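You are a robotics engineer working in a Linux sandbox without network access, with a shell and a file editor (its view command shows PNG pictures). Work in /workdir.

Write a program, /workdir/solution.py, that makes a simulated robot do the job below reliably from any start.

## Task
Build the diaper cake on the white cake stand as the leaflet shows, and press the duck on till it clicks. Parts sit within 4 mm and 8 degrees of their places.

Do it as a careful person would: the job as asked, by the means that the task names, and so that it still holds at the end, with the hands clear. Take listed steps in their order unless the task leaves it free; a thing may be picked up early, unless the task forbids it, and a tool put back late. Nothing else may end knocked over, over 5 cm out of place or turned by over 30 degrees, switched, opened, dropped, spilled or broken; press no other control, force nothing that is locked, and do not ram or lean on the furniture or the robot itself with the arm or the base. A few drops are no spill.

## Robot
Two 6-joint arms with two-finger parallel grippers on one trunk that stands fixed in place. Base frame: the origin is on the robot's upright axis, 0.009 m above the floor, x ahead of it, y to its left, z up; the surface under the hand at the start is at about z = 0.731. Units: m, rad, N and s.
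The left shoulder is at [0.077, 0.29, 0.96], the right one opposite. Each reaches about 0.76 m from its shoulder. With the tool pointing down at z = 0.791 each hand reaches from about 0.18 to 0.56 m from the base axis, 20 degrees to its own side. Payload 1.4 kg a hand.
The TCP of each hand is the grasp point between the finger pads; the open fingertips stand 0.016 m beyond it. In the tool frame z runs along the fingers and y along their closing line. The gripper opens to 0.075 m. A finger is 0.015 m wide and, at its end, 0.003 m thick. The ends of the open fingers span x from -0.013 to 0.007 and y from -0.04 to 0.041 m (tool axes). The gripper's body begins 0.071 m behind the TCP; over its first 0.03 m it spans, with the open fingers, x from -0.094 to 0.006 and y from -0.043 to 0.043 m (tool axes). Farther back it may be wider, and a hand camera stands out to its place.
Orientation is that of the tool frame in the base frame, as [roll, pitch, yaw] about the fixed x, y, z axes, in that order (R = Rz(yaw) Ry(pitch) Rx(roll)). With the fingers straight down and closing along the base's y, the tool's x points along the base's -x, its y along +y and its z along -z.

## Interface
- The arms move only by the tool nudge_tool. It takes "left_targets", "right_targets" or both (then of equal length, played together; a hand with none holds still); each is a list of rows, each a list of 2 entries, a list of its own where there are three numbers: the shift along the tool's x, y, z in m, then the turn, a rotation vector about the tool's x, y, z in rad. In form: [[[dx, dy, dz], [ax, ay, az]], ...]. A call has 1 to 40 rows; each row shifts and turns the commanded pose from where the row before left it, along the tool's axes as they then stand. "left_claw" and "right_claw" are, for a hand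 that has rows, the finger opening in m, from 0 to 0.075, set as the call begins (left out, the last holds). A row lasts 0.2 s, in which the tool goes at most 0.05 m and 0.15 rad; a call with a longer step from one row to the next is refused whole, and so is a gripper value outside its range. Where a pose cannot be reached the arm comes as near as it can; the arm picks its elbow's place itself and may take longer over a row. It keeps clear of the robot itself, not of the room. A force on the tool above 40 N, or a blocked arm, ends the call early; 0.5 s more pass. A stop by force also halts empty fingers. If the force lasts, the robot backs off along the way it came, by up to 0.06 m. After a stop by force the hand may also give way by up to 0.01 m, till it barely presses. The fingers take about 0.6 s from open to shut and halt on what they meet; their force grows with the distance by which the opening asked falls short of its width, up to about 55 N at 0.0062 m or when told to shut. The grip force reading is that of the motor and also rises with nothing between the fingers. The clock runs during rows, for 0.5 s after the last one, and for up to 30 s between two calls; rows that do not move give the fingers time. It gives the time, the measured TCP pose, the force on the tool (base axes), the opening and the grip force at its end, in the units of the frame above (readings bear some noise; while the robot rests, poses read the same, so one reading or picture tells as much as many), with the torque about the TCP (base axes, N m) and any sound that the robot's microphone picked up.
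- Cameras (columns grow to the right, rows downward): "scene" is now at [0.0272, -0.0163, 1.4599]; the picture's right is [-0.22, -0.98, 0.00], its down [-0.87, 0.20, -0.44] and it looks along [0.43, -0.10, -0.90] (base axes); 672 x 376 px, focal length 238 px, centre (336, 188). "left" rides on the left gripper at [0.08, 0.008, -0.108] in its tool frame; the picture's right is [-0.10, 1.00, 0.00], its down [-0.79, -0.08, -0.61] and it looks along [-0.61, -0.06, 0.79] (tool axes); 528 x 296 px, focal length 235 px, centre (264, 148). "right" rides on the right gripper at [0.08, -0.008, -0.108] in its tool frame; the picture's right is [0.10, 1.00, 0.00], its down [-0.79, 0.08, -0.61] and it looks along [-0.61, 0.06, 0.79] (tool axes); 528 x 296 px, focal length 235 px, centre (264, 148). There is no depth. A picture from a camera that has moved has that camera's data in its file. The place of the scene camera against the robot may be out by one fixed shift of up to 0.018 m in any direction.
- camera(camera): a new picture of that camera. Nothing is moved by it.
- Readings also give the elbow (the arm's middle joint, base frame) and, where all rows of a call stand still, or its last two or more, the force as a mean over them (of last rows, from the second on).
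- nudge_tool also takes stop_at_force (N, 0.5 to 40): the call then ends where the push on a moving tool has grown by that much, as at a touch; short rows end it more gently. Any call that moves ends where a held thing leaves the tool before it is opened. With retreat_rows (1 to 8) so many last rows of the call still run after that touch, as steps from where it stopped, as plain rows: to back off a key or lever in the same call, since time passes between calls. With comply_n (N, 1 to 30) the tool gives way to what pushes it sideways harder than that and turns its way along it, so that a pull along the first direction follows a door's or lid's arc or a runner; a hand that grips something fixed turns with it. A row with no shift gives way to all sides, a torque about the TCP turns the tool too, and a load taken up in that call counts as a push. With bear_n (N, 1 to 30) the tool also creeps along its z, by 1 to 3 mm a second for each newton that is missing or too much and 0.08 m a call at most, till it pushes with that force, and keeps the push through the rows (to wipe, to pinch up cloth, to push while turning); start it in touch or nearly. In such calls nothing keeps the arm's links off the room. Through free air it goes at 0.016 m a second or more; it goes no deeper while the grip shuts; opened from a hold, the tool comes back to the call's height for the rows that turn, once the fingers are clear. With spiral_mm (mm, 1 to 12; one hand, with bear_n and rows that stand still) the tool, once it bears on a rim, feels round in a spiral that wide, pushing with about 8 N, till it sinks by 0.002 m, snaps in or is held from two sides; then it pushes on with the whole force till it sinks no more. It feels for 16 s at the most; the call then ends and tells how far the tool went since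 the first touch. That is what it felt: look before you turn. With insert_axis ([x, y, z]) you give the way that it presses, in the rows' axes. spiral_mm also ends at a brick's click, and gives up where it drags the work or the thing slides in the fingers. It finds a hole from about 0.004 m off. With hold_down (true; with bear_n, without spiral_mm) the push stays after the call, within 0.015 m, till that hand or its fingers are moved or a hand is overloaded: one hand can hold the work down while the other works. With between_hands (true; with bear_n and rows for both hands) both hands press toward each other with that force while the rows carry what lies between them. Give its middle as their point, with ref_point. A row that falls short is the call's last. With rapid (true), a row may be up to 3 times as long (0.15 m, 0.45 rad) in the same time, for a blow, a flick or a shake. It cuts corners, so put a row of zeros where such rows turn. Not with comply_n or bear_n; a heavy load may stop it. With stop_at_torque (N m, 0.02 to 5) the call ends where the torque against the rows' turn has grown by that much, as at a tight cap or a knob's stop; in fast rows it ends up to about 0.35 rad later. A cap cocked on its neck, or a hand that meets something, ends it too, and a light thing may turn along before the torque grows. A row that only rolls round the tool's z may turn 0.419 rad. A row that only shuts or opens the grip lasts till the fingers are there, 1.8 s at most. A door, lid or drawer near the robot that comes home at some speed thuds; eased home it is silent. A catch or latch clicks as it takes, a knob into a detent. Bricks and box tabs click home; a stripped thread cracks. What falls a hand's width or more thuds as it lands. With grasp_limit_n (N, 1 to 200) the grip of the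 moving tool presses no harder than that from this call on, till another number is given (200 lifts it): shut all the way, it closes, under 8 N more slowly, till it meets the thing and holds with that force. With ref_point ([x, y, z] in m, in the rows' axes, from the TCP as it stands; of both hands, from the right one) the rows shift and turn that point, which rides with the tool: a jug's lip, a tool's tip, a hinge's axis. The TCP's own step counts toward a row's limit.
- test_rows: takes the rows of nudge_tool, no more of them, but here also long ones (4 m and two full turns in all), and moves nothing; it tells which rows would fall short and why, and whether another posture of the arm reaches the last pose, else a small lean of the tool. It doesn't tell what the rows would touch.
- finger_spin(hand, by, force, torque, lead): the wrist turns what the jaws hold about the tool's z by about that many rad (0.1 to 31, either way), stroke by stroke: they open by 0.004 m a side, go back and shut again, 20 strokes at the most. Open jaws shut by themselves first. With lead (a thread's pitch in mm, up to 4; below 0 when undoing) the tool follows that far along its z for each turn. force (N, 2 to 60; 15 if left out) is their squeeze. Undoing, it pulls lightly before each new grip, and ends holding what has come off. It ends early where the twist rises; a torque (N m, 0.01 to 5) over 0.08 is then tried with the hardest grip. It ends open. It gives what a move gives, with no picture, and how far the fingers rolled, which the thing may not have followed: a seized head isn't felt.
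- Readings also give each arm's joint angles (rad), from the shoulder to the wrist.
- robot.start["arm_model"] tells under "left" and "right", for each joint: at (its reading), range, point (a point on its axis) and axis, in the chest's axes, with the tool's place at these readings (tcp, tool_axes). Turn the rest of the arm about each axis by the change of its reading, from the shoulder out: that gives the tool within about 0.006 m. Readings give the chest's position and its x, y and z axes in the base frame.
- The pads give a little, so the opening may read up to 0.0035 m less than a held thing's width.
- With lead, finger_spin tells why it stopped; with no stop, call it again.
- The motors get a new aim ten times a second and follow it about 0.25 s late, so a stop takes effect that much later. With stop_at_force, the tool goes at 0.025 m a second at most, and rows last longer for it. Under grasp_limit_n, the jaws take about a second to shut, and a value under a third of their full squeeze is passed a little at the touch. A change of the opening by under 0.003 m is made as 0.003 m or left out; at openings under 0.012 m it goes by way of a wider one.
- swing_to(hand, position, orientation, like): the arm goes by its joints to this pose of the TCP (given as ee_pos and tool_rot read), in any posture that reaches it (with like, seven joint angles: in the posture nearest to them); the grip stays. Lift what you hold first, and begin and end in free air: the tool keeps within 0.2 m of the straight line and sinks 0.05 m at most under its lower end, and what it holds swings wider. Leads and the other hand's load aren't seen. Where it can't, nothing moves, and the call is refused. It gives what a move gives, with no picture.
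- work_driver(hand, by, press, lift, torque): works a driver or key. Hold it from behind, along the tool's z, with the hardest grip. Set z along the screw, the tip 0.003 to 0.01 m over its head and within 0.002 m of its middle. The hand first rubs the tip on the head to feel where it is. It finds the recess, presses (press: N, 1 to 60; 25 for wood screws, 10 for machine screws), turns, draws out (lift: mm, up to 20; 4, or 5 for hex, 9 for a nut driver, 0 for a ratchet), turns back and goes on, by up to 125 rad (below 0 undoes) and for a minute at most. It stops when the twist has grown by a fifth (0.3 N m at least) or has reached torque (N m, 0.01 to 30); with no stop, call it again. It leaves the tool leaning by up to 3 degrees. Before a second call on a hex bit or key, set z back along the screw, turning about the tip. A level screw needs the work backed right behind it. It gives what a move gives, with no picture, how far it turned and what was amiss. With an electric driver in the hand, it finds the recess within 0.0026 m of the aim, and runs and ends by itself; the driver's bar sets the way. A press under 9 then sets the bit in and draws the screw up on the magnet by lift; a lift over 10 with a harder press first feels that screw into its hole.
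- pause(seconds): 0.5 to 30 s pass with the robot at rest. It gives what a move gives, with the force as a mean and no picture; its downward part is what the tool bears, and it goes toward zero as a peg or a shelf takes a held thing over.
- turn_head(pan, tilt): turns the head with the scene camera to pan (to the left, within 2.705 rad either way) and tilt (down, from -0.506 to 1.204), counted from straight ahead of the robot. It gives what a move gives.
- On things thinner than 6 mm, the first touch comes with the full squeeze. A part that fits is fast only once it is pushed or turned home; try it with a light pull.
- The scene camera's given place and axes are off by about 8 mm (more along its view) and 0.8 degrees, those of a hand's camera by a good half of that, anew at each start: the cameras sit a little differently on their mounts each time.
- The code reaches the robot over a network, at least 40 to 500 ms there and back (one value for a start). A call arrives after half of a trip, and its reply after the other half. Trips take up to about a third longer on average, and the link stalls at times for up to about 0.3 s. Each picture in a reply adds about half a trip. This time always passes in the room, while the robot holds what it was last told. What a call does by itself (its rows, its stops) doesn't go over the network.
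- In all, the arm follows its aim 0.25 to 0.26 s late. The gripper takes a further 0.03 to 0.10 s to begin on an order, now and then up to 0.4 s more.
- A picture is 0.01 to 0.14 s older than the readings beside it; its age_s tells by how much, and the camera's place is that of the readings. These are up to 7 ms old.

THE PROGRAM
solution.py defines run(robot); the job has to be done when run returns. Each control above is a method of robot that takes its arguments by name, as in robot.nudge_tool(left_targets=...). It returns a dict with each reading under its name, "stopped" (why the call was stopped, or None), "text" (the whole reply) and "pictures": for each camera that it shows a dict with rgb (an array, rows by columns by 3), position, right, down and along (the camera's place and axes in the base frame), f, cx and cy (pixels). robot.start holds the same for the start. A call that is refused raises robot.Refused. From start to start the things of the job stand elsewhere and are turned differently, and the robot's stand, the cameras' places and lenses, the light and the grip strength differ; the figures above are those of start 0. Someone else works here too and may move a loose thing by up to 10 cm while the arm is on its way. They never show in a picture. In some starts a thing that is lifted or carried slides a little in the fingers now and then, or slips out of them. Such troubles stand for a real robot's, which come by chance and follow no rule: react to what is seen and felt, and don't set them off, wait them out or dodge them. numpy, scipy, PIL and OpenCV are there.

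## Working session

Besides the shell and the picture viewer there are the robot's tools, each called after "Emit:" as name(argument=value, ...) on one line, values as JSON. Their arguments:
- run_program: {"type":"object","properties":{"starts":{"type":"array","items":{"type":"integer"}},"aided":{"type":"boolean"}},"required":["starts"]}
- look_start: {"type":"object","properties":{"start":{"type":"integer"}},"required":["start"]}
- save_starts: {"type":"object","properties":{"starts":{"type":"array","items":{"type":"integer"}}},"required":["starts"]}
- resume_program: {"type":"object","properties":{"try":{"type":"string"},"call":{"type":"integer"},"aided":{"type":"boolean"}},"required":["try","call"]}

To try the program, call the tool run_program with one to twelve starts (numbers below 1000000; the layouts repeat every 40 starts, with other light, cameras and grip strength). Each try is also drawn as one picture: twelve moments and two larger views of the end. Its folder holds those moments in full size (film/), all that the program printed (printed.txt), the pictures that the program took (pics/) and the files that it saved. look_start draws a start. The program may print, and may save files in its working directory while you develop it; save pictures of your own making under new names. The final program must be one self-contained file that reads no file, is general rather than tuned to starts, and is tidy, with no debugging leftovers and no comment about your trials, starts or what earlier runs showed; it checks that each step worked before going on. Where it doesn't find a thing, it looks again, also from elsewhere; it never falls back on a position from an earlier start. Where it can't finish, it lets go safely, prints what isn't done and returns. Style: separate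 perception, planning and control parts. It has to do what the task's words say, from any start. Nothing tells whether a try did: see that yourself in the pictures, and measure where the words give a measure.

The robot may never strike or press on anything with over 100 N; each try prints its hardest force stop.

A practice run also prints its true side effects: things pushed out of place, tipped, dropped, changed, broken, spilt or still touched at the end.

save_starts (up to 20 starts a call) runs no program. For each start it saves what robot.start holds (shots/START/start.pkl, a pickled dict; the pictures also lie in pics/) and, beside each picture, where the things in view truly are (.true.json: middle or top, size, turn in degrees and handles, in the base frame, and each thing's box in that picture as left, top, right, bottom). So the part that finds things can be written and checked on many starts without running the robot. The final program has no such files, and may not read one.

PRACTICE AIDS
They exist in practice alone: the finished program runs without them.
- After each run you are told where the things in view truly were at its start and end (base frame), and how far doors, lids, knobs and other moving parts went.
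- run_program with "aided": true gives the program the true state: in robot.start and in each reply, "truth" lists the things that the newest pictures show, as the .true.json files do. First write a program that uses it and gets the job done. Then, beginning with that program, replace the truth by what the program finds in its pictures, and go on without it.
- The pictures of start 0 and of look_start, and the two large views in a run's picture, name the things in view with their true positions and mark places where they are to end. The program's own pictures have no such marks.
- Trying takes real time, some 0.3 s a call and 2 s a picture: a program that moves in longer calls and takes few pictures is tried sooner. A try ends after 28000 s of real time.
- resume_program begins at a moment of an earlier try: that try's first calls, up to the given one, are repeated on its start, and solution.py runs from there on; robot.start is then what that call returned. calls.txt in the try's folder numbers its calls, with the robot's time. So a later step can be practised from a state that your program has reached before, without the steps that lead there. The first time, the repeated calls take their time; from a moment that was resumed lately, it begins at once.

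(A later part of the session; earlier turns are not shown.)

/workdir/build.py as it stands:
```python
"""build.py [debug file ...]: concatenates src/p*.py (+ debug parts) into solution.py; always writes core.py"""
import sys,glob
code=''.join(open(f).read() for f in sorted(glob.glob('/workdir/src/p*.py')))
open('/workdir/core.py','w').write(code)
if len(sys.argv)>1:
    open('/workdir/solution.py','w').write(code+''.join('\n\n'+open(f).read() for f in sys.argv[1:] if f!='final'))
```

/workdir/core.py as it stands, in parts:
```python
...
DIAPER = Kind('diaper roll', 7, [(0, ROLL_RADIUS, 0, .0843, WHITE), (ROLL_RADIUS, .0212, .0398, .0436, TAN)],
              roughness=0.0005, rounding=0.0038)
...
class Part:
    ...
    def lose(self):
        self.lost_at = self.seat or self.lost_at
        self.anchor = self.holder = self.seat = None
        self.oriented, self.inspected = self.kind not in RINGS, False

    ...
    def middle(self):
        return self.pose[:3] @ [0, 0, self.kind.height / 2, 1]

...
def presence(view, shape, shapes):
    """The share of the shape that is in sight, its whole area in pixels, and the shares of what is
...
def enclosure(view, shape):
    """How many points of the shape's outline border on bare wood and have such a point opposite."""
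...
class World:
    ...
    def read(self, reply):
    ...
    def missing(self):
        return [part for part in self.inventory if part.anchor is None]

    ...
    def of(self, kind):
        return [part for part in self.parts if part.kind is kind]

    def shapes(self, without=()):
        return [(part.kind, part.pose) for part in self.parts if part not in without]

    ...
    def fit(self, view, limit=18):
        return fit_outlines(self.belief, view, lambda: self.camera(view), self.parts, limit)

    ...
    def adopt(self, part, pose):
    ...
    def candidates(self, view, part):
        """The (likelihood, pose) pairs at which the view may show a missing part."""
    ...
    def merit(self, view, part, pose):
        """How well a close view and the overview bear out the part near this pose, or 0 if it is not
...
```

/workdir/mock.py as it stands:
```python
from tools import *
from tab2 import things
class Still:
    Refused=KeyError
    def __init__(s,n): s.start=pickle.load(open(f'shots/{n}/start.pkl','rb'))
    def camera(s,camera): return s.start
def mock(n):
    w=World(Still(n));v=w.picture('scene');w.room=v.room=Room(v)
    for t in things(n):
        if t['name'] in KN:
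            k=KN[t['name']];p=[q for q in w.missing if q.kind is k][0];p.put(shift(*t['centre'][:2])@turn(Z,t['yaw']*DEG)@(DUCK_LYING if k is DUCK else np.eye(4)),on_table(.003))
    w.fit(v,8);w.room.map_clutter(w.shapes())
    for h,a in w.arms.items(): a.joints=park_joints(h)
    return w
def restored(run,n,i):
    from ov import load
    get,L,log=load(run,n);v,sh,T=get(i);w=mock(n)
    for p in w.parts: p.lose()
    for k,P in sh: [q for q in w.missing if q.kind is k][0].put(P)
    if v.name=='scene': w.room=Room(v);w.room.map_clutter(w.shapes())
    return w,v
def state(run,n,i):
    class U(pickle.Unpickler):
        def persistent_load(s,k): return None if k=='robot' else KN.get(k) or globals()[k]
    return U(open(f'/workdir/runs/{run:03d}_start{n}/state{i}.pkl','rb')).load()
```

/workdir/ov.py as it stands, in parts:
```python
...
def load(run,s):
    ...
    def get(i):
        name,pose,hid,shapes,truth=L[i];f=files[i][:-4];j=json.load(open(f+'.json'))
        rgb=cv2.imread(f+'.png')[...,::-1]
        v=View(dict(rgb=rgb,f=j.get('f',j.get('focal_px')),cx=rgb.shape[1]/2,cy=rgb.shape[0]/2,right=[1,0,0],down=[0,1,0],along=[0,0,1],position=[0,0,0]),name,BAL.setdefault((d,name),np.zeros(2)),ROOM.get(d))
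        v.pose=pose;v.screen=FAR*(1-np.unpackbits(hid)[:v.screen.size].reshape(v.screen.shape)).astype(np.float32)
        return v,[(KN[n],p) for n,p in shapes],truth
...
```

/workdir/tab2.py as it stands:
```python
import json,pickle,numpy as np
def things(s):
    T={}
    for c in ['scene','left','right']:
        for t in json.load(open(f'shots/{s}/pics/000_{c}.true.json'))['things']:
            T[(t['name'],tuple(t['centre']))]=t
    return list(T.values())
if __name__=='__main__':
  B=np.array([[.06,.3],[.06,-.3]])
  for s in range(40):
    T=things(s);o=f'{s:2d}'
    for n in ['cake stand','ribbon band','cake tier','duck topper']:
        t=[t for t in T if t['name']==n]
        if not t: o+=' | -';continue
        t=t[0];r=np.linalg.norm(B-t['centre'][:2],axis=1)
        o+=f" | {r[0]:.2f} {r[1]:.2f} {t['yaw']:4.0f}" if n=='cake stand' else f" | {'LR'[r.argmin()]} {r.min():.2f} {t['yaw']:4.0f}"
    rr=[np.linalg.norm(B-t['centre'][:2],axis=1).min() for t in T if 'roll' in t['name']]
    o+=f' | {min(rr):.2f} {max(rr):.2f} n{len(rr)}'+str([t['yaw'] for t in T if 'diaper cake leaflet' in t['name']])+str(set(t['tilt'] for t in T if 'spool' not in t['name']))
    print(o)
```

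```bash
cd /workdir && cat src/p1*.py | sed -n 1,330p
```

```text
# ======================================================================================
# Perception: one Kalman filter holds the errors of arms and cameras and the parts' poses.
# Each picture corrects it by how far the parts' outlines lie from where they are expected.
# ======================================================================================

FAR = 9.0  # the depth of what is not modelled


def on_table(spread, yaw=0.0):
    """Uncertainty of a pose that can only slide and turn on its support."""
    return np.array([spread, spread, 0, 0, 0, yaw])


def all_ways(spread, angle):
    return np.repeat([spread, angle], 3)


class Belief:
    """Mean and covariance of all small corrections, in slots of six numbers."""

    def __init__(self):
        self.mean, self.cov = np.zeros(0), np.zeros((0, 0))

    @property
    def state(self):
        return self.mean.copy(), self.cov.copy()

    @state.setter
    def state(self, state):
        self.mean, self.cov = state[0].copy(), state[1].copy()

    def new_slot(self, spread):
        slot = len(self.mean) + np.arange(6)
        self.mean, self.cov = np.pad(self.mean, (0, 6)), np.pad(self.cov, (0, 6))
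        self.loosen([slot], spread)
        return slot

    def loosen(self, slots, spread):
        """Allows for one unknown change that all these slots share."""
        for a in slots:
            for b in slots:
                self.cov[a, b] += np.square(spread)

    def restart(self, slot, spread):
        self.mean[slot] = self.cov[slot] = self.cov[:, slot] = 0
        self.loosen([slot], spread)

    def effect(self, slot, origin, axes=np.eye(3)):
        """The world motion (shift at the world's origin, turn) per unit of each number."""
        motion = np.zeros((6, len(self.mean)))
        motion[:3, slot[:3]] = motion[3:, slot[3:]] = axes
        motion[:3, slot[3:]] = np.cross(origin, axes.T).T
        return motion


class ArmModel:
    """Where an arm truly is, given its readings."""

    def __init__(self, belief, side):
        self.belief, self.side = belief, side
        self.nominal_shoulder = shift(.06, .3 * SIDES[side], .96 - TABLE_HEIGHT)
        self.shoulder_slot = belief.new_slot([.003, .003, .003, .015, .015, 0])
        self.offset_slot = belief.new_slot([.012, .015, .02, .03, .03, .03])
        self.slack_slot = belief.new_slot([.0015, .0007, .0007, .001, .002, .002])
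        self.sag_slot = belief.new_slot([0, .006, .006, .01, .01, .01])
        self.tool_slot = belief.new_slot(all_ways(.002, .01))
        self.joints, self.gap = np.zeros(6), WIDE_OPEN
        self.slack = np.zeros(6)  # from -1 to 1: which way each joint moved last
        self.mount = None  # the hand camera in the tool frame
        self.calibrated = False
        self.setbacks = []  # joint angles at which something went wrong

    @property
    def shoulder(self):
        return displaced(self.nominal_shoulder, self.belief.mean[self.shoulder_slot])

    @property
    def tool_error(self):
        return displaced(np.eye(4), self.belief.mean[self.tool_slot])

    @property
    def tool(self):
        return self.frames(self.joints, self.slack)[6]

    @staticmethod
    def levers(joints):
        """The lever with which the hand's weight turns each joint."""
        frames = link_frames(joints)
        axes = np.stack([frames[..., i, :3, axis] for i, axis in enumerate(JOINT_AXES)], -2)
        arm = carry(frames[..., 6, :, :], np.array([[-.025, 0, -.09]])) - frames[..., :6, :3, 3]
        return axes[..., Y] * arm[..., X] - axes[..., X] * arm[..., Y]

    def loosen(self, spread):
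        self.belief.loosen([self.offset_slot], spread)

    def joint_errors(self, joints, slack):
        mean = self.belief.mean
        return mean[self.offset_slot] + mean[self.slack_slot] * slack + mean[self.sag_slot] * self.levers(joints)

    def frames(self, joints, slack=0.0):
        frames = self.shoulder @ link_frames(joints + self.joint_errors(joints, slack))
        frames[..., 6, :, :] = frames[..., 6, :, :] @ self.tool_error
        return frames

    def solve(self, tool, slack=0.0):
        """The readings at which the tool truly has this pose."""
        joints = solve_joints(inverse(self.shoulder) @ tool @ inverse(self.tool_error))
        return joints - self.joint_errors(joints - self.belief.mean[self.offset_slot], slack)

    def nearest(self, tool, point):
        """This pose or, if a joint's limit forbids it, the least tilted one with the point in the same place."""
        joints, low, high = self.solve(tool), JOINT_LOW + .012, JOINT_HIGH - .012
        if (joints >= low).all() and (joints <= high).all():
            return tool

        def misfit(angles):
            pose = self.frames(angles)[6]
            return np.r_[1000 * (pose - tool)[:3] @ np.r_[point, 1], 10 * rotation_vector(inverse(tool) @ pose)]

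        return self.frames(least_squares(misfit, joints.clip(low + .001, high - .001), bounds=(low, high)).x)[6]

    def effect(self):
        frames = self.frames(self.joints, self.slack)
        motion = (self.belief.effect(self.shoulder_slot, frames[0, :3, 3])
                  + self.belief.effect(self.tool_slot, frames[6, :3, 3], frames[6, :3, :3]))
        axes = frames[range(6), :3, JOINT_AXES]
        per_joint = np.c_[np.cross(frames[:6, :3, 3], axes), axes].T
        motion[:, self.offset_slot] = per_joint
        motion[:, self.slack_slot] = per_joint * self.slack
        motion[:, self.sag_slot] = per_joint * self.levers(self.joints)
        return motion

    def pieces(self, joints=None):
        """Hand and links as groups of balls in the world."""
        frames = self.frames(self.joints, self.slack) if joints is None else self.frames(joints)
        groups = [(6, balls) for balls in hand_pieces(self.gap)] + list(LINK_BALLS.items())
        return [np.c_[carry(frames[i], balls[:, :3]), balls[:, 3]] for i, balls in groups]


class Part:
    """A part, with its pose in the world or, while held, in the holder's tool frame."""

    def __init__(self, belief, kind):
        self.belief, self.kind = belief, kind
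        self.slot = belief.new_slot(np.zeros(6))
        self.anchor = self.pivot = self.holder = None
        self.seat = None  # its place in the cake, while it is there
        self.lost_at = None  # the seat at which it went missing
        self.oriented = kind not in RINGS  # a ring's yaw is known only once its bow is seen
        self.inspected = False  # whether a ring's bow has been looked for since it was set down
        self.placings = 0

    def lose(self):
        self.lost_at = self.seat or self.lost_at
        self.anchor = self.holder = self.seat = None
        self.oriented, self.inspected = self.kind not in RINGS, False

    def put(self, pose, spread=0.0, holder=None):
        self.anchor, self.holder = pose if holder is None else inverse(holder.tool) @ pose, holder
        self.pivot = shift(*pose[:3] @ [0, 0, self.kind.height / 2, 1]) if holder is None else np.eye(4)
        self.belief.restart(self.slot, spread)

    def loosen(self, spread):
        self.belief.loosen([self.slot], spread)

    @property
    def local(self):
        return displaced(self.pivot, self.belief.mean[self.slot]) @ inverse(self.pivot) @ self.anchor

    @property
    def pose(self):
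        return self.local if self.holder is None else self.holder.tool @ self.local

    @property
    def middle(self):
        return self.pose[:3] @ [0, 0, self.kind.height / 2, 1]

    @property
    def doubt(self):
        """How it can have moved unnoticed: between the pads, or on its support."""
        if self.holder:
            return np.array([.006, .0005, .006, .02, .15, .02]) if self.kind is not DUCK else all_ways(.004, .15)
        if self.seat:
            return on_table(.0007 if self.kind in PEGGED else .004, .15 * (self.kind is DUCK))
        return on_table(.012, .15 * (self.pose[Z, Z] < .9 or self.kind is DUCK))

    def effect(self):
        if self.holder is None:
            return self.belief.effect(self.slot, self.middle)
        tool = self.holder.tool
        return self.holder.effect() + self.belief.effect(self.slot, tool[:3, 3], tool[:3, :3])


def soft_step(value):
    return 0.5 + 0.5 * np.tanh(value / 2)


def sample(image, pixels):
    pixels = pixels.astype(np.float32)
    return cv2.remap(image, pixels[..., 0], pixels[..., 1], cv2.INTER_LINEAR, borderMode=cv2.BORDER_REPLICATE)


def classify(rgb, balance):
    """How much each pixel looks like wood, white, blue, yellow and orange. A picture that shows much
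    of the table, the warmest large surface, renews its camera's colour balance."""
    red, green, blue = cv2.split(cv2.GaussianBlur(rgb, (0, 0), .7))
    warmth, tint = (red - blue) / (red + blue + 10), (green - red) / (green + red + 10)
    hue = (warmth - tint) * (abs(warmth + 2 * tint - .04) < .11) * (red > 70)
    table = (hue > .06) & (abs(hue - (.32 - balance @ [1, -1] if balance.any() else np.percentile(hue, 94))) < .11)
    if table.mean() > .1:
        balance[:] = .225 - np.median(warmth[table]), -.095 - np.median(tint[table])
    warmth, tint = warmth + balance[0], tint + balance[1]
    warm = soft_step((warmth - tint - .18) / .025)
    cold = soft_step((tint - warmth - .2) / .03) * soft_step((blue - 55) / 6)
    yellow = warm * soft_step((warmth + 2 * tint - .17) / .015)
    orange = (warm - yellow) * soft_step((-.2 - tint) / .012)
    white = (1 - warm) * (1 - cold) * soft_step((green - 70) / 8) * soft_step((warmth + tint + .19) / .02)
    return np.dstack([warm - yellow - orange, white, cold, yellow, orange]).astype(np.float32)


class View:
    """A picture, its camera and how much each pixel looks like each of the parts' colours."""

    def __init__(self, picture, name, balance, room=None):
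        self.name, self.rgb, self.room = name, picture['rgb'].astype(np.float32), room
        self.size = np.array(self.rgb.shape[1::-1])
        self.focal, self.centre = picture['f'], np.array([picture['cx'] - .5, picture['cy'] - .5])
        axes = Rotation.from_matrix(np.transpose([picture['right'], picture['down'], picture['along']]))
        self.pose = self.told_pose = shift(z=-TABLE_HEIGHT) @ make_pose(picture['position'], axes)
        self.colours = classify(self.rgb, balance)
        self.screen = np.full(self.rgb.shape[:2], FAR, np.float32)  # the depth at which the robot is in the way
        self.support = {}  # by part: how many edges were expected, and the share that was there

    @property
    def eye(self):
        return self.pose[:3, 3]

    @property
    def clear(self):
        return self.screen >= FAR

    def depth(self, points):
        return (points - self.eye) @ self.pose[:3, Z]

    def project(self, points):
        local = (points - self.eye) @ self.pose[:3, :3]
        return self.focal * local[..., :2] / np.maximum(local[..., 2:], 1e-3) + self.centre

    def rays(self, pixels):
        return np.c_[(pixels - self.centre) / self.focal, np.ones(len(pixels))] @ self.pose[:3, :3].T

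    def index(self, pixels):
        whole = np.clip(np.rint(pixels), 0, self.size - 1).astype(int)
        return whole[..., 1], whole[..., 0]

    def shows(self, pixels, depth=FAR):
        return self.screen[self.index(pixels)] >= depth

    def hide(self, pieces):
        """Marks the border, and what lies behind the convex groups of balls, as not to be used."""
        self.screen[:4] = self.screen[-4:] = self.screen[:, :4] = self.screen[:, -4:] = 0
        for balls in pieces:
            balls = balls[self.depth(balls[:, :3]) > balls[:, 3] + .01]
            if len(balls):
                sight = balls[:, :3] - self.eye
                across = np.cross(sight[:, None], circle(1, 0, round_angles(12)) @ self.pose[:3, :3].T)
                rims = (balls[:, None, :3] + across * (balls[:, 3:] / length(across))[..., None]).reshape(-1, 3)
                hull = cv2.convexHull(np.clip(self.project(rims), -9000, 9000).astype(np.int32))
                layer = cv2.fillConvexPoly(self.screen.copy(), hull, float(self.depth(rims).min()))
                self.screen = np.minimum(self.screen, layer)
        self.screen = cv2.erode(self.screen, np.ones((5, 5), np.uint8))


def cast_rays(eye, rays, shapes):
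    """Depth and colour of the first of the shapes (kind, pose) that each ray meets."""
    depth, colours = np.full(len(rays), FAR), np.full(len(rays), WOOD)
    unit = rays / length(rays)[:, None]

    def meet(chosen, entry, met, colour):
        met = met & (entry > 0) & (entry < depth[chosen])
        depth[chosen[met]], colours[chosen[met]] = entry[met], colour

    for kind, pose in shapes:
        middle = pose[:3, 3] + pose[:3, Z] * kind.height / 2 - eye
        chosen = np.flatnonzero(middle @ middle - (unit @ middle) ** 2 < (kind.size + .002) ** 2)
        start, way = (eye - pose[:3, 3]) @ pose[:3, :3], rays[chosen] @ pose[:3, :3] + 1e-12
        flat = way[:, X] ** 2 + way[:, Y] ** 2
        closest = -(way[:, :2] @ start[:2]) / flat
        miss = start[:2] @ start[:2] - closest ** 2 * flat
        for inner, outer, bottom, top, colour in kind.tubes:
            bore, half = np.sqrt(np.maximum(np.square([[inner], [outer]]) - miss, 0) / flat)
            ends = (np.array([[bottom], [top]]) - start[Z]) / way[:, Z]
            entry = np.maximum(closest - half, ends.min(0))
            entry = np.where(abs(entry - closest) < bore, closest + bore, entry)
            meet(chosen, entry, entry < np.minimum(closest + half, ends.max(0)), colour)
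        for frame, half, colour in kind.eggs:
            origin, along = (start - frame[:3, 3]) @ frame[:3, :3] / half, way @ frame[:3, :3] / half
            a, b = np.sum(along ** 2, 1), along @ origin
            root = b * b - a * (origin @ origin - 1)
            meet(chosen, (-b - np.sqrt(abs(root))) / a, root > 0, colour)
    return depth, colours


def outline(kind, eye, spacing):
    """Points and tangents, in the part's frame, of its rims and of its contours from the eye."""
    points, tangents = [], []
    for inner, outer, bottom, top, _ in kind.tubes:
        if np.hypot(outer - inner, top - bottom) < 1.6 * spacing:
            continue
        for radius, z in grid([inner, outer] if inner else [outer], [bottom, top]):
            angles = round_angles(int(2 * np.pi * radius / spacing) + 6)
            points.append(circle(radius, z, angles))
            tangents.append(circle(1, 0, angles + np.pi / 2))
        if length(eye[:2]) > outer:
            heights = np.linspace(bottom, top, int((top - bottom) / spacing) + 3)[1:-1]
            for sign in (1, -1):
                points.append(circle(outer, heights, heading(eye) + sign * np.arccos(outer / length(eye[:2]))))
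                tangents.append(np.tile([0, 0, 1.], (len(heights), 1)))
    for frame, half, _ in kind.eggs:
        toward = (eye - frame[:3, 3]) @ frame[:3, :3] / half
        far = max(length(toward), 1.01)
        plane = np.linalg.svd(toward[None])[2][[1, 2, 0]]
        angles = round_angles(int(2 * np.pi * half.max() / spacing) + 6)
        points.append(carry(frame, (circle(np.sqrt(1 - far ** -2), 0, angles) @ plane + toward / far ** 2) * half))
        tangents.append((circle(1, 0, angles + np.pi / 2) @ plane * half / half.max()) @ frame[:3, :3].T)
    return np.vstack(points), np.vstack(tangents)
```

```bash
cd /workdir && cat src/p1*.py | sed -n 330,585p
```

```text
class Edges:
    """The edges that a view should show of the shapes, and where it does show them."""

    def __init__(self, view, shapes):
        points, tangents, owner = [], [], []
        for i, (kind, pose) in enumerate(shapes):
            eye = (view.eye - pose[:3, 3]) @ pose[:3, :3]
            spacing = np.clip(3 * length(eye - [0, 0, kind.height / 2]) / view.focal, .002, .006)
            local, along = outline(kind, eye, spacing)
            points.append(carry(pose, local))
            tangents.append(along @ pose[:3, :3].T)
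            owner.append(np.full(len(local), i))
        points, tangents, owner = np.vstack(points), np.vstack(tangents), np.concatenate(owner)
        pixels, depth = view.project(points), view.depth(points)
        along = view.project(points + 1e-4 * tangents) - pixels
        normals = along[:, ::-1] * [1, -1] / (length(along)[:, None] + 1e-12)
        keep = np.flatnonzero((depth > .03) & view.shows(pixels, depth + .015))
        beside = (pixels[keep, None] + np.array([[-1.8], [-.08], [.08], [1.8]]) * normals[keep, None]).reshape(-1, 2)
        rays = view.rays(beside)
        met, colours = cast_rays(view.eye, rays, shapes)
        colours[(colours == WOOD) & ~view.room.shows_table(view.eye, rays) | ~view.shows(beside, met)] = WHITE
        met, colours = met.reshape(-1, 4), colours.reshape(-1, 4)
        clean = (colours[:, 0] == colours[:, 1]) & (colours[:, 2] == colours[:, 3]) & (colours != VAGUE).all(1)
        met, colours = met[:, 1:3], colours[:, 1:3]
        clean &= abs(met.min(1) - depth[keep]) < .005
        clean &= (colours[:, 0] != colours[:, 1]) | (np.ptp(met, axis=1) > .015)
        keep, colours = keep[clean], np.where(colours == TAN, WOOD, colours)[clean]
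        self.view, self.owner, self.points, self.depth = view, owner[keep], points[keep], depth[keep]
        self.pixels, self.normals, self.colours = pixels[keep], normals[keep], colours
        self.front = met[clean].argmin(1)
        self.bold = colours[:, 0] != colours[:, 1]
        # Seen aslant, a rounded rim lies inside the sharp one.
        facing = self.gradient()[:, :3] / length(self.gradient()[:, :3])[:, None]
        slant = np.arcsin(abs(np.sum(facing * np.array([pose[:3, Z] for _, pose in shapes])[self.owner], 1)).clip(0, 1))
        inset = np.array([kind.rounding for kind, _ in shapes])[self.owner] * (np.sin(slant) + np.cos(slant) - 1)
        self.points += facing * (inset * (2 * self.front - 1) * (np.ptp(met[clean], axis=1) > .015))[:, None]
        self.pixels = view.project(self.points)

    def across(self, image, offsets):
        return sample(image, self.pixels[:, None] + offsets[..., None] * self.normals[:, None])

    def find(self, reach):
        """How far along its normal each edge is seen, in pixels, and whether it is seen at all."""
        rows, widest = np.arange(len(self.pixels)), np.ceil(np.max(reach))
        offsets = np.arange(-widest - 2.5, widest + 2.6, .5)

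        def sides(profile, lags):
            return [sum(profile[:, 5 + sign * k:len(offsets) - 5 + sign * k] for k in lags) / len(lags)
                    for sign in (-1, 1)]

        before, after = sides(self.across(self.view.colours, offsets), (2, 3, 4, 5))
        first, second = self.colours.T
        telling = (self.colours != WHITE) | (self.colours.max(1, keepdims=True) == WHITE)  # a true colour says more
        changes = np.stack([(before - after)[rows, :, first], (after - before)[rows, :, second]], 1)
        change = np.sum(changes * (telling / telling.sum(1, keepdims=True))[..., None], 1)
        own = np.where(self.front[:, None] == 0, before[rows, :, first], after[rows, :, second])
        step = length(np.subtract(*sides(self.across(self.view.rgb, offsets), (1, 2, 3))))
        score = change + .5 * own * step / (step + 30) * np.where(self.bold, .4, 1)[:, None]
        relative = offsets[5:-5] / np.reshape(reach, (-1, 1))
        best = np.where(abs(relative) <= 1, score * (1 - .3 * relative ** 2), -1).argmax(1)
        found, fine = offsets[5:-5][best], np.arange(-3, 3.1, .25)
        between = (fine[1:] + fine[:-1]) / 2
        for _ in range(2):
            profile = self.across(self.view.rgb, found[:, None] + fine)
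            contrast = profile[:, -9:-4].mean(1) - profile[:, 4:9].mean(1)
            slope = np.maximum(np.einsum('nkc,nc->nk', np.diff(profile, axis=1), contrast), 0)
            weight = slope ** 2 * np.exp(-(between / 2) ** 4)
            found = found + weight @ between / (weight.sum(1) + 1e-9)
        return found, score[rows, best] > np.where(self.bold, .25, .19)

    def filled(self):
        """Whether the part's own colour is seen just inside each edge."""
        rows = np.arange(len(self.pixels))
        inside = self.across(self.view.colours, 3 * (2.0 * self.front[:, None] - 1))[:, 0]
        return inside[rows, self.colours[rows, self.front]] > .5

    def gradient(self):
        """Pixels that each edge moves along its normal per unit of world motion of its part."""
        view = self.view
        slant = np.sum(self.normals * (self.pixels - view.centre), 1) / view.focal
        pull = (view.focal / self.depth)[:, None] * np.c_[self.normals, -slant] @ view.pose[:3, :3].T
        return np.c_[pull, np.cross(self.points, pull)]


def fit_outlines(belief, view, camera, parts, limit):
    """Corrects the belief by one view. camera() gives the camera's pose and its effect matrix.
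    Returns, for each part, how many of its edges were expected and the share that was there."""
    prior, spread = belief.mean.copy(), belief.cov
    roughness = np.array([part.kind.roughness for part in parts])
    for narrowing in (1, .7, .45, .25, .12, .05, 0):
        view.pose, camera_effect = camera()
        edges = Edges(view, [(part.kind, part.pose) for part in parts])
        if len(edges.owner) < 5:
            belief.mean = prior
            return {part: (0, 0.0) for part in parts}
        gradient, slopes = edges.gradient(), np.zeros((len(edges.owner), len(prior)))
        for i in np.unique(edges.owner):
            slopes[edges.owner == i] = gradient[edges.owner == i] @ (parts[i].effect() - camera_effect)
        noise = np.hypot(.3, roughness[edges.owner] * view.focal / edges.depth)
        doubt = narrowing * np.minimum(3 * np.sqrt(abs(np.sum(slopes @ spread * slopes, 1))), limit)
        offsets, seen = edges.find(np.maximum(doubt, 1.5 + 1.5 * noise))
        crowd = 1 + np.bincount(edges.owner, seen)[edges.owner] / 25
        trust = seen * np.where(edges.bold, 1, .5 / (1 + (doubt / 4) ** 2)) / (crowd * (noise ** 2 + (doubt / 8) ** 2))
        before, left = belief.mean, offsets
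        for softness in (2, 1.4, 1, 1):
            weight = trust / (1 + (left / (softness * np.maximum(2 * noise, .4 * doubt))) ** 2) ** 2
            weighted = slopes.T * weight
            cov = np.linalg.solve(np.eye(len(prior)) + spread @ (weighted @ slopes), spread)
            belief.mean = prior + cov @ (weighted @ (offsets + slopes @ (before - prior)))
            left = offsets - slopes @ (belief.mean - before)
        if doubt.max() < 2.5:
            break
    belief.cov, view.pose = (cov + cov.T) / 2, camera()[0]
    there = seen & (abs(left) < .6 + 2 * noise)
    blended = ~there & edges.filled() & (edges.colours.max(1) == WHITE)  # the backdrop may be pale, too
    worth = edges.bold * np.where(blended, .3, 1)
    expected, matched = (np.bincount(edges.owner, counts, len(parts)) for counts in (worth, worth * there))
    return {part: (int(n), hits / max(n, 1)) for part, n, hits in zip(parts, expected, matched)}


def borne_out(support, parts):
    """How many edges of these parts were expected, and the share of them that was there."""
    edges, shares = np.reshape([support.get(part, (0, 0)) for part in parts], (-1, 2)).T
    return edges.sum(), edges @ shares / max(edges.sum(), 1)


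def presence(view, shape, shapes):
    """The share of the shape that is in sight, its whole area in pixels, and the shares of what is
    in sight that have its colours and that are bare wood."""
    kind, pose = shape
    middle = pose[:3] @ [0, 0, kind.height / 2, 1]
    if view.depth(middle) < .05:
        return 0.0, 0.0, 0.0, 0.0
    steps, step = np.linspace(*np.array([-1.3, 1.3]) * kind.size * view.focal / view.depth(middle), 41, retstep=True)
    pixels = view.project(middle) + grid(steps, steps)
    depth, colours = cast_rays(view.eye, view.rays(pixels), [shape])
    coloured = np.isin(colours, (WHITE, BLUE, YELLOW))
    in_sight = coloured & view.shows(pixels) & (depth <= cast_rays(view.eye, view.rays(pixels), shapes)[0])
    if not in_sight.any():
        return 0.0, 0.0, 0.0, 0.0
    row, column = view.index(pixels[in_sight])
    return (in_sight.sum() / coloured.sum(), coloured.sum() * step ** 2,
            view.colours[row, column, colours[in_sight]].mean(), view.colours[row, column, WOOD].mean())


def enclosure(view, shape):
    """How many points of the shape's outline border on bare wood and have such a point opposite."""
    edges = Edges(view, [shape])
    if not len(edges.owner):
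        return 0.0
    outward = 1 - 2.0 * edges.front
    clear = edges.filled() & (edges.across(view.colours, outward[:, None] * [2.5, 5])[..., WOOD].min(1) > .5)
    return clear.sum() - length(outward[clear] @ edges.normals[clear])


BOW_TURNS = round_angles(360)


def bow_evidence(view, shape, shapes):
    """For each turn of a ring, how well the view shows its bow: from the side as blue that stands
    out from the ribbon, from the front as a relief on it."""
    kind, pose = shape
    width, height = view.size
    depth, colours = (a.reshape(width, height).T
                      for a in cast_rays(view.eye, view.rays(grid(range(width), range(height))), shapes))
    half_width, proud, middle, half_height = BOW_SIZES[kind]
    bows = pose @ turn(Z, BOW_TURNS + BOW) @ shift(kind.tubes[-1][1], 0, middle)

    out, along, up = grid(np.linspace(-.0004, proud, 5), np.linspace(-1, 1, 61), np.linspace(-1, 1, 15)).T
    points = carry(bows, np.c_[out, half_width * along, up * (.004 + (half_height - .004) * abs(along))])
    row, column = view.index(view.project(points))
    pixels = np.sort(np.where(view.depth(points) < depth[row, column], row * width + column, 0))
    gain = (3 * view.colours[..., BLUE] - 1).clip(-1, 1) * view.clear * ~ndimage.binary_dilation(colours == BLUE)
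    standing_out = np.sum(gain.ravel()[pixels[:, 1:]] * (np.diff(pixels) > 0), 1)

    knot, tip = np.array([.004, .002]), np.array([half_width + .001, half_height + .0015])
    wing = [knot, tip, tip * [1, -1], knot * [1, -1], knot]
    corners = np.c_[np.full(10, proud + .0005), np.vstack([wing, np.multiply(wing, [-1, 1])])]
    points = carry(bows, np.vstack([np.linspace(a, b, 10, endpoint=False) for a, b in zip(corners, corners[1:])]))
    steps = np.diff(view.project(points), axis=1)
    pixels = view.project(points[:, 1:]) - steps / 2
    ribbon = ndimage.binary_erosion((colours == BLUE) & view.clear, iterations=2)
    slopes = np.dstack(np.gradient(np.log(cv2.GaussianBlur(view.rgb.sum(2), (0, 0), .7) + 30)))
    grain = np.median(np.r_[length(slopes[ribbon]), .01]) + .001
    rise = abs(np.sum(sample(slopes, pixels) * steps * [1, -1], -1)) / (grain * length(steps) + 1e-9)
    in_sight = ribbon[view.index(pixels)] & (view.depth(points[:, 1:]) < depth[view.index(pixels)])
    frontal = np.interp(abs(heading(carry(inverse(bows), view.eye[None])[:, 0])), [10 * DEG, 72 * DEG], [1, 0])
    relief = frontal * np.sum((6 * np.tanh(rise / 6) - 1.8) * length(steps) * in_sight, 1)
    return ndimage.gaussian_filter1d(np.maximum(standing_out + relief, -15), 1.2, mode='wrap')


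def best_motion(view, shapes, motions):
    """The number of the rigid motion of the shapes that best lays their outlines on the picture."""
    edges = Edges(view, shapes)
    pixels, normals, (first, second) = edges.pixels[edges.bold], edges.normals[edges.bold], edges.colours[edges.bold].T
    rays = view.rays(np.r_[pixels - 3 * normals, pixels + 3 * normals])
    points = view.eye + rays * np.tile(edges.depth[edges.bold], 2)[:, None]
    right, wrong = np.r_[first, second], np.r_[second, first]
    scores = []
    for motion in motions:
        moved = view.project(carry(motion, points))
        row, column = view.index(moved)
        scores.append((view.colours[row, column, right] - view.colours[row, column, wrong]) @ view.shows(moved))
    return np.argmax(scores)


def rough_turn(view, shapes):
    """The turn of the camera that best lays the outlines on the picture."""
    turns = grid(*[np.arange(-.15, .151, .015)] * 2, np.arange(-.1, .11, .05)) @ view.pose[:3, :3].T
    motions = (view.pose @ inverse(displaced(view.pose, [0, 0, 0, *each])) for each in turns)
    return turns[best_motion(view, shapes, motions)]


FINGER_CONTOUR = np.array([[6.5, 23.3, -55.3], [7.5, 19.5, -46], [7.2, 6.2, -14], [7.1, 1.6, 13],
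                           [4.5, .2, 16], [-9, 0, 13.4], [-57.3, 2.3, -43.8]]) / 1000


def finger_contour(gap):
    """Points and tangents of the fingers' contour as the hand's own camera sees it."""
    points, tangents = [], []
    for sign in (1, -1):
        corners = (FINGER_CONTOUR + [0, gap / 2, 0]) * [1, sign, 1]
        for start, end, count in zip(corners, corners[1:], (6, 14, 6, 1, 3, 10)[:6 if gap > .03 else 4]):
            points.append(start + (.05 + .9 * (np.arange(count)[:, None] + .5) / count) * (end - start))
            tangents.append(np.tile(sign * (end - start), (count, 1)))
    return np.vstack(points), np.vstack(tangents)


def fit_mount(told, shots):
    """The hand camera's true pose in the tool frame, from (view, finger gap) pairs."""
    scale, step = all_ways(.0035, .005), np.zeros(6)
    contours = [finger_contour(gap) for _, gap in shots]

    def project(view, points, at):
        view.pose = displaced(told, at * scale)
        return view.project(points)

    for reach in (24, 14, 8, 5, 3):
        matches = []
        for (view, _), (points, tangents) in zip(shots, contours):
            pixels = project(view, points, step)
            along = project(view, points + 1e-3 * tangents, step) - pixels
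            normals = along[:, ::-1] * [-1, 1] / length(along)[:, None]
            offsets = np.arange(-reach - 2, reach + 2.1, .25)
            grey = sample(view.rgb.mean(2), pixels[:, None] + offsets[:, None] * normals[:, None])
            rise = np.maximum(grey[:, 12:-4] - grey[:, 4:-12], 0) * soft_step((85 - grey[:, :-16]) / 10)
            weight = rise ** 2 * (abs(np.arange(rise.shape[1]) - rise.argmax(1)[:, None]) < 8)
            found = pixels + normals * (weight @ offsets[8:-8] / (weight.sum(1) + 1e-9))[:, None]
            matches.append((view, points, found, normals * (rise.max(1) > 15)[:, None]))

        def misfit(at):
            return np.concatenate([np.sum((project(v, p, at) - f) * n, 1) / .4 for v, p, f, n in matches] + [at])

        step = least_squares(misfit, step, loss='soft_l1', f_scale=max(1, reach / 3)).x
    return displaced(told, step * scale)
```

```bash
cd /workdir && cat > t_m46.py <<'E'
from mock import *
from ov import load
run,n,i=map(int,sys.argv[1:4]);calls=list(map(int,sys.argv[4:]))
b=state(run,n,i);w=b.world;get,L,log=load(run,n)
print([(p.kind.name[:4],p.middle.round(3).tolist(),round(p.pose[2,2],1)) for p in w.of(DIAPER)],len(w.missing))
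print([(np.round(t['centre'],3).tolist(),t['tilt']) for t in L[calls[0]][4] if t['name']==DIAPER.name])
for c in calls[1:]:
    v,sh,T=get(c);v.room=w.room;w.room.bare=w.room.table
    w.read([o for n_,k,o in log[:c] if n_!='camera'][-1])
    w.fit(v,18)
    part=w.missing[0]
    for sc,pose in w.candidates(v,part):
        before=w.belief.state
        w.adopt(part,pose);e,s=w.fit(v,10)[part];shape=(part.kind,part.pose)
        info=(part.middle.round(3),round(pose[2,2],1),e,round(s,2),np.round(presence(v,shape,w.shapes()),2),np.round(presence(w.room.view,shape,w.shapes()),2),round(enclosure(v,shape),1))
        w.belief.state=before;v.pose=w.camera(v)[0];part.lose()
        print(c,round(sc,2),*info,round(w.merit(v,part,pose),2))
E
python build.py >/dev/null; python t_m46.py 51 1046 289 291 293 295 302 307 320
```

```text
[('diap', [0.5, -0.146, 0.063], np.float64(1.0)), ('diap', [0.41, 0.266, 0.042], np.float64(1.0)), ('diap', [0.331, 0.193, 0.042], np.float64(1.0)), ('diap', [0.3, -0.13, 0.042], np.float64(1.0)), ('diap', [0.601, -0.01, 0.042], np.float64(1.0))] 2
[([0.425, -0.3, 0.765], 91), ([0.462, 0.297, 0.765], 90), ([0.295, -0.131, 0.787], 0), ([0.494, -0.149, 0.808], 0), ([0.596, -0.014, 0.787], 0), ([0.328, 0.19, 0.787], 0), ([0.408, 0.263, 0.787], 0)]
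293 0.31 [ 0.67 -0.1   0.04] 1.0 32 0.56 [   1.   1288.85    0.96    0.04] [  1.   288.16   0.92   0.08] 7.2 0.0
293 0.29 [0.72 0.18 0.04] 1.0 23 0.47 [  0.96 879.68   0.98   0.  ] [  1.   320.26   1.     0.  ] 3.8 0.0
293 0.17 [0.73 0.27 0.04] 1.0 32 0.37 [  1.   810.66   0.85   0.12] [  1.   332.89   0.94   0.04] 9.6 0.0
293 0.38 [ 0.67 -0.07  0.02] 0.0 41 0.79 [   1.   1300.74    0.99    0.  ] [  0.94 291.4    0.98   0.  ] 7.6 0.0
293 0.31 [ 0.75 -0.1   0.02] 0.0 26 0.52 [  1.   942.91   0.99   0.  ] [  1.   272.74   0.83   0.09] 5.1 0.0
293 0.44 [0.7  0.13 0.02] 0.0 24 0.69 [  0.96 881.32   0.98   0.  ] [  1.   319.06   0.98   0.  ] 0.1 0.0
295 0.29 [ 0.68 -0.02  0.04] 1.0 33 0.52 [   1.   1802.32    0.97    0.02] [  0.76 295.03   0.93   0.05] 0.4 0.0
295 0.26 [ 0.67 -0.1   0.04] 1.0 41 0.44 [   1.   2169.19    0.92    0.07] [  1.   287.29   0.79   0.21] 7.6 0.0
295 0.2 [0.81 0.69 0.04] 1.0 16 0.77 [  0.91 655.51   0.93   0.01] [  1.   431.44   0.97   0.01] 1.5 0.0
295 0.25 [ 0.67 -0.09  0.02] 0.0 30 0.37 [   1.   2095.68    0.86    0.14] [  1.   301.93   0.74   0.25] 1.8 0.0
295 0.3 [ 0.67 -0.03  0.02] 0.0 36 0.71 [   1.   1912.17    0.99    0.  ] [  0.78 300.25   0.98   0.  ] 2.0 0.0
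295 0.27 [ 0.75 -0.09  0.02] 0.0 30 0.53 [   1.   1392.83    1.      0.  ] [  1.   276.16   0.75   0.12] 7.3 0.0
302 0.28 [ 0.71 -0.13  0.04] 1.0 10 0.77 [   0.55 1099.11    0.98    0.01] [  1.   275.72   0.26   0.73] 0.0 0.0
302 0.22 [0.7  0.1  0.04] 1.0 26 0.42 [   0.95 2172.37    1.      0.  ] [  1.   306.94   1.     0.  ] 0.1 0.0
302 0.13 [ 0.55 -0.71  0.04] 1.0 9 1.0 [  0.56 782.11   0.8    0.17] [  1.   354.3    0.95   0.02] 0.3 0.0
302 0.26 [ 0.68 -0.    0.02] 0.0 38 0.49 [   0.91 1708.49    0.9     0.  ] [  0.75 304.8    0.87   0.  ] 0.0 0.0
302 0.26 [0.69 0.09 0.02] 0.0 48 0.5 [   1.   2104.8     0.87    0.  ] [  1.   299.71   0.88   0.  ] 0.0 0.0
302 0.11 [0.78 0.28 0.02] 0.0 19 0.45 [   0.92 3086.56    0.92    0.  ] [  1.   290.82   0.94   0.04] 0.0 0.0
307 0.29 [0.7  0.11 0.04] 1.0 22 0.5 [   0.93 2464.59    0.96    0.01] [  1.   306.54   1.     0.  ] 0.2 0.0
307 0.36 [0.68 0.01 0.04] 1.0 30 0.45 [   1.   1985.85    0.88    0.03] [  0.79 295.5    0.96   0.  ] 0.6 0.0
307 0.24 [ 0.66 -0.08  0.04] 1.0 16 0.42 [   0.93 1513.93    0.91    0.06] [  1.   291.98   0.91   0.08] 2.4 0.0
307 0.65 [ 0.43 -0.3   0.02] 0.0 42 0.99 [   1.   1740.84    0.99    0.01] [  1.   380.97   0.99   0.  ] 24.4 1.99
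307 0.44 [0.73 0.16 0.02] 0.0 16 0.47 [   0.76 2500.81    0.95    0.03] [  1.   308.78   0.98   0.01] 0.3 0.0
307 0.44 [0.7  0.09 0.02] 0.0 34 0.64 [   1.   2140.09    0.9     0.  ] [  1.   313.08   0.86   0.  ] 0.1 0.0
320 0.36 [0.7  0.11 0.04] 1.0 22 0.53 [   0.95 2423.11    1.      0.  ] [  1.   307.34   1.     0.  ] 0.1 0.0
320 0.46 [0.71 0.16 0.04] 1.0 22 0.35 [   0.83 2195.51    0.89    0.05] [  1.   315.65   0.97   0.01] 0.0 0.0
320 0.35 [0.69 0.06 0.04] 1.0 16 0.36 [   0.54 2676.74    0.78    0.  ] [  1.   302.32   0.68   0.03] 0.2 0.0
320 0.31 [0.68 0.04 0.02] 0.0 28 0.56 [   0.8  2447.25    0.78    0.  ] [  0.9  293.48   0.77   0.  ] 0.0 0.0
320 0.18 [0.78 0.09 0.02] 0.0 18 0.44 [   0.77 2145.01    0.98    0.  ] [  1.   299.87   0.8    0.03] 0.0 0.0
320 0.33 [0.67 0.12 0.02] 0.0 25 0.36 [   0.96 2047.49    0.8     0.18] [  1.   320.54   0.61   0.38] 0.0 0.0
```

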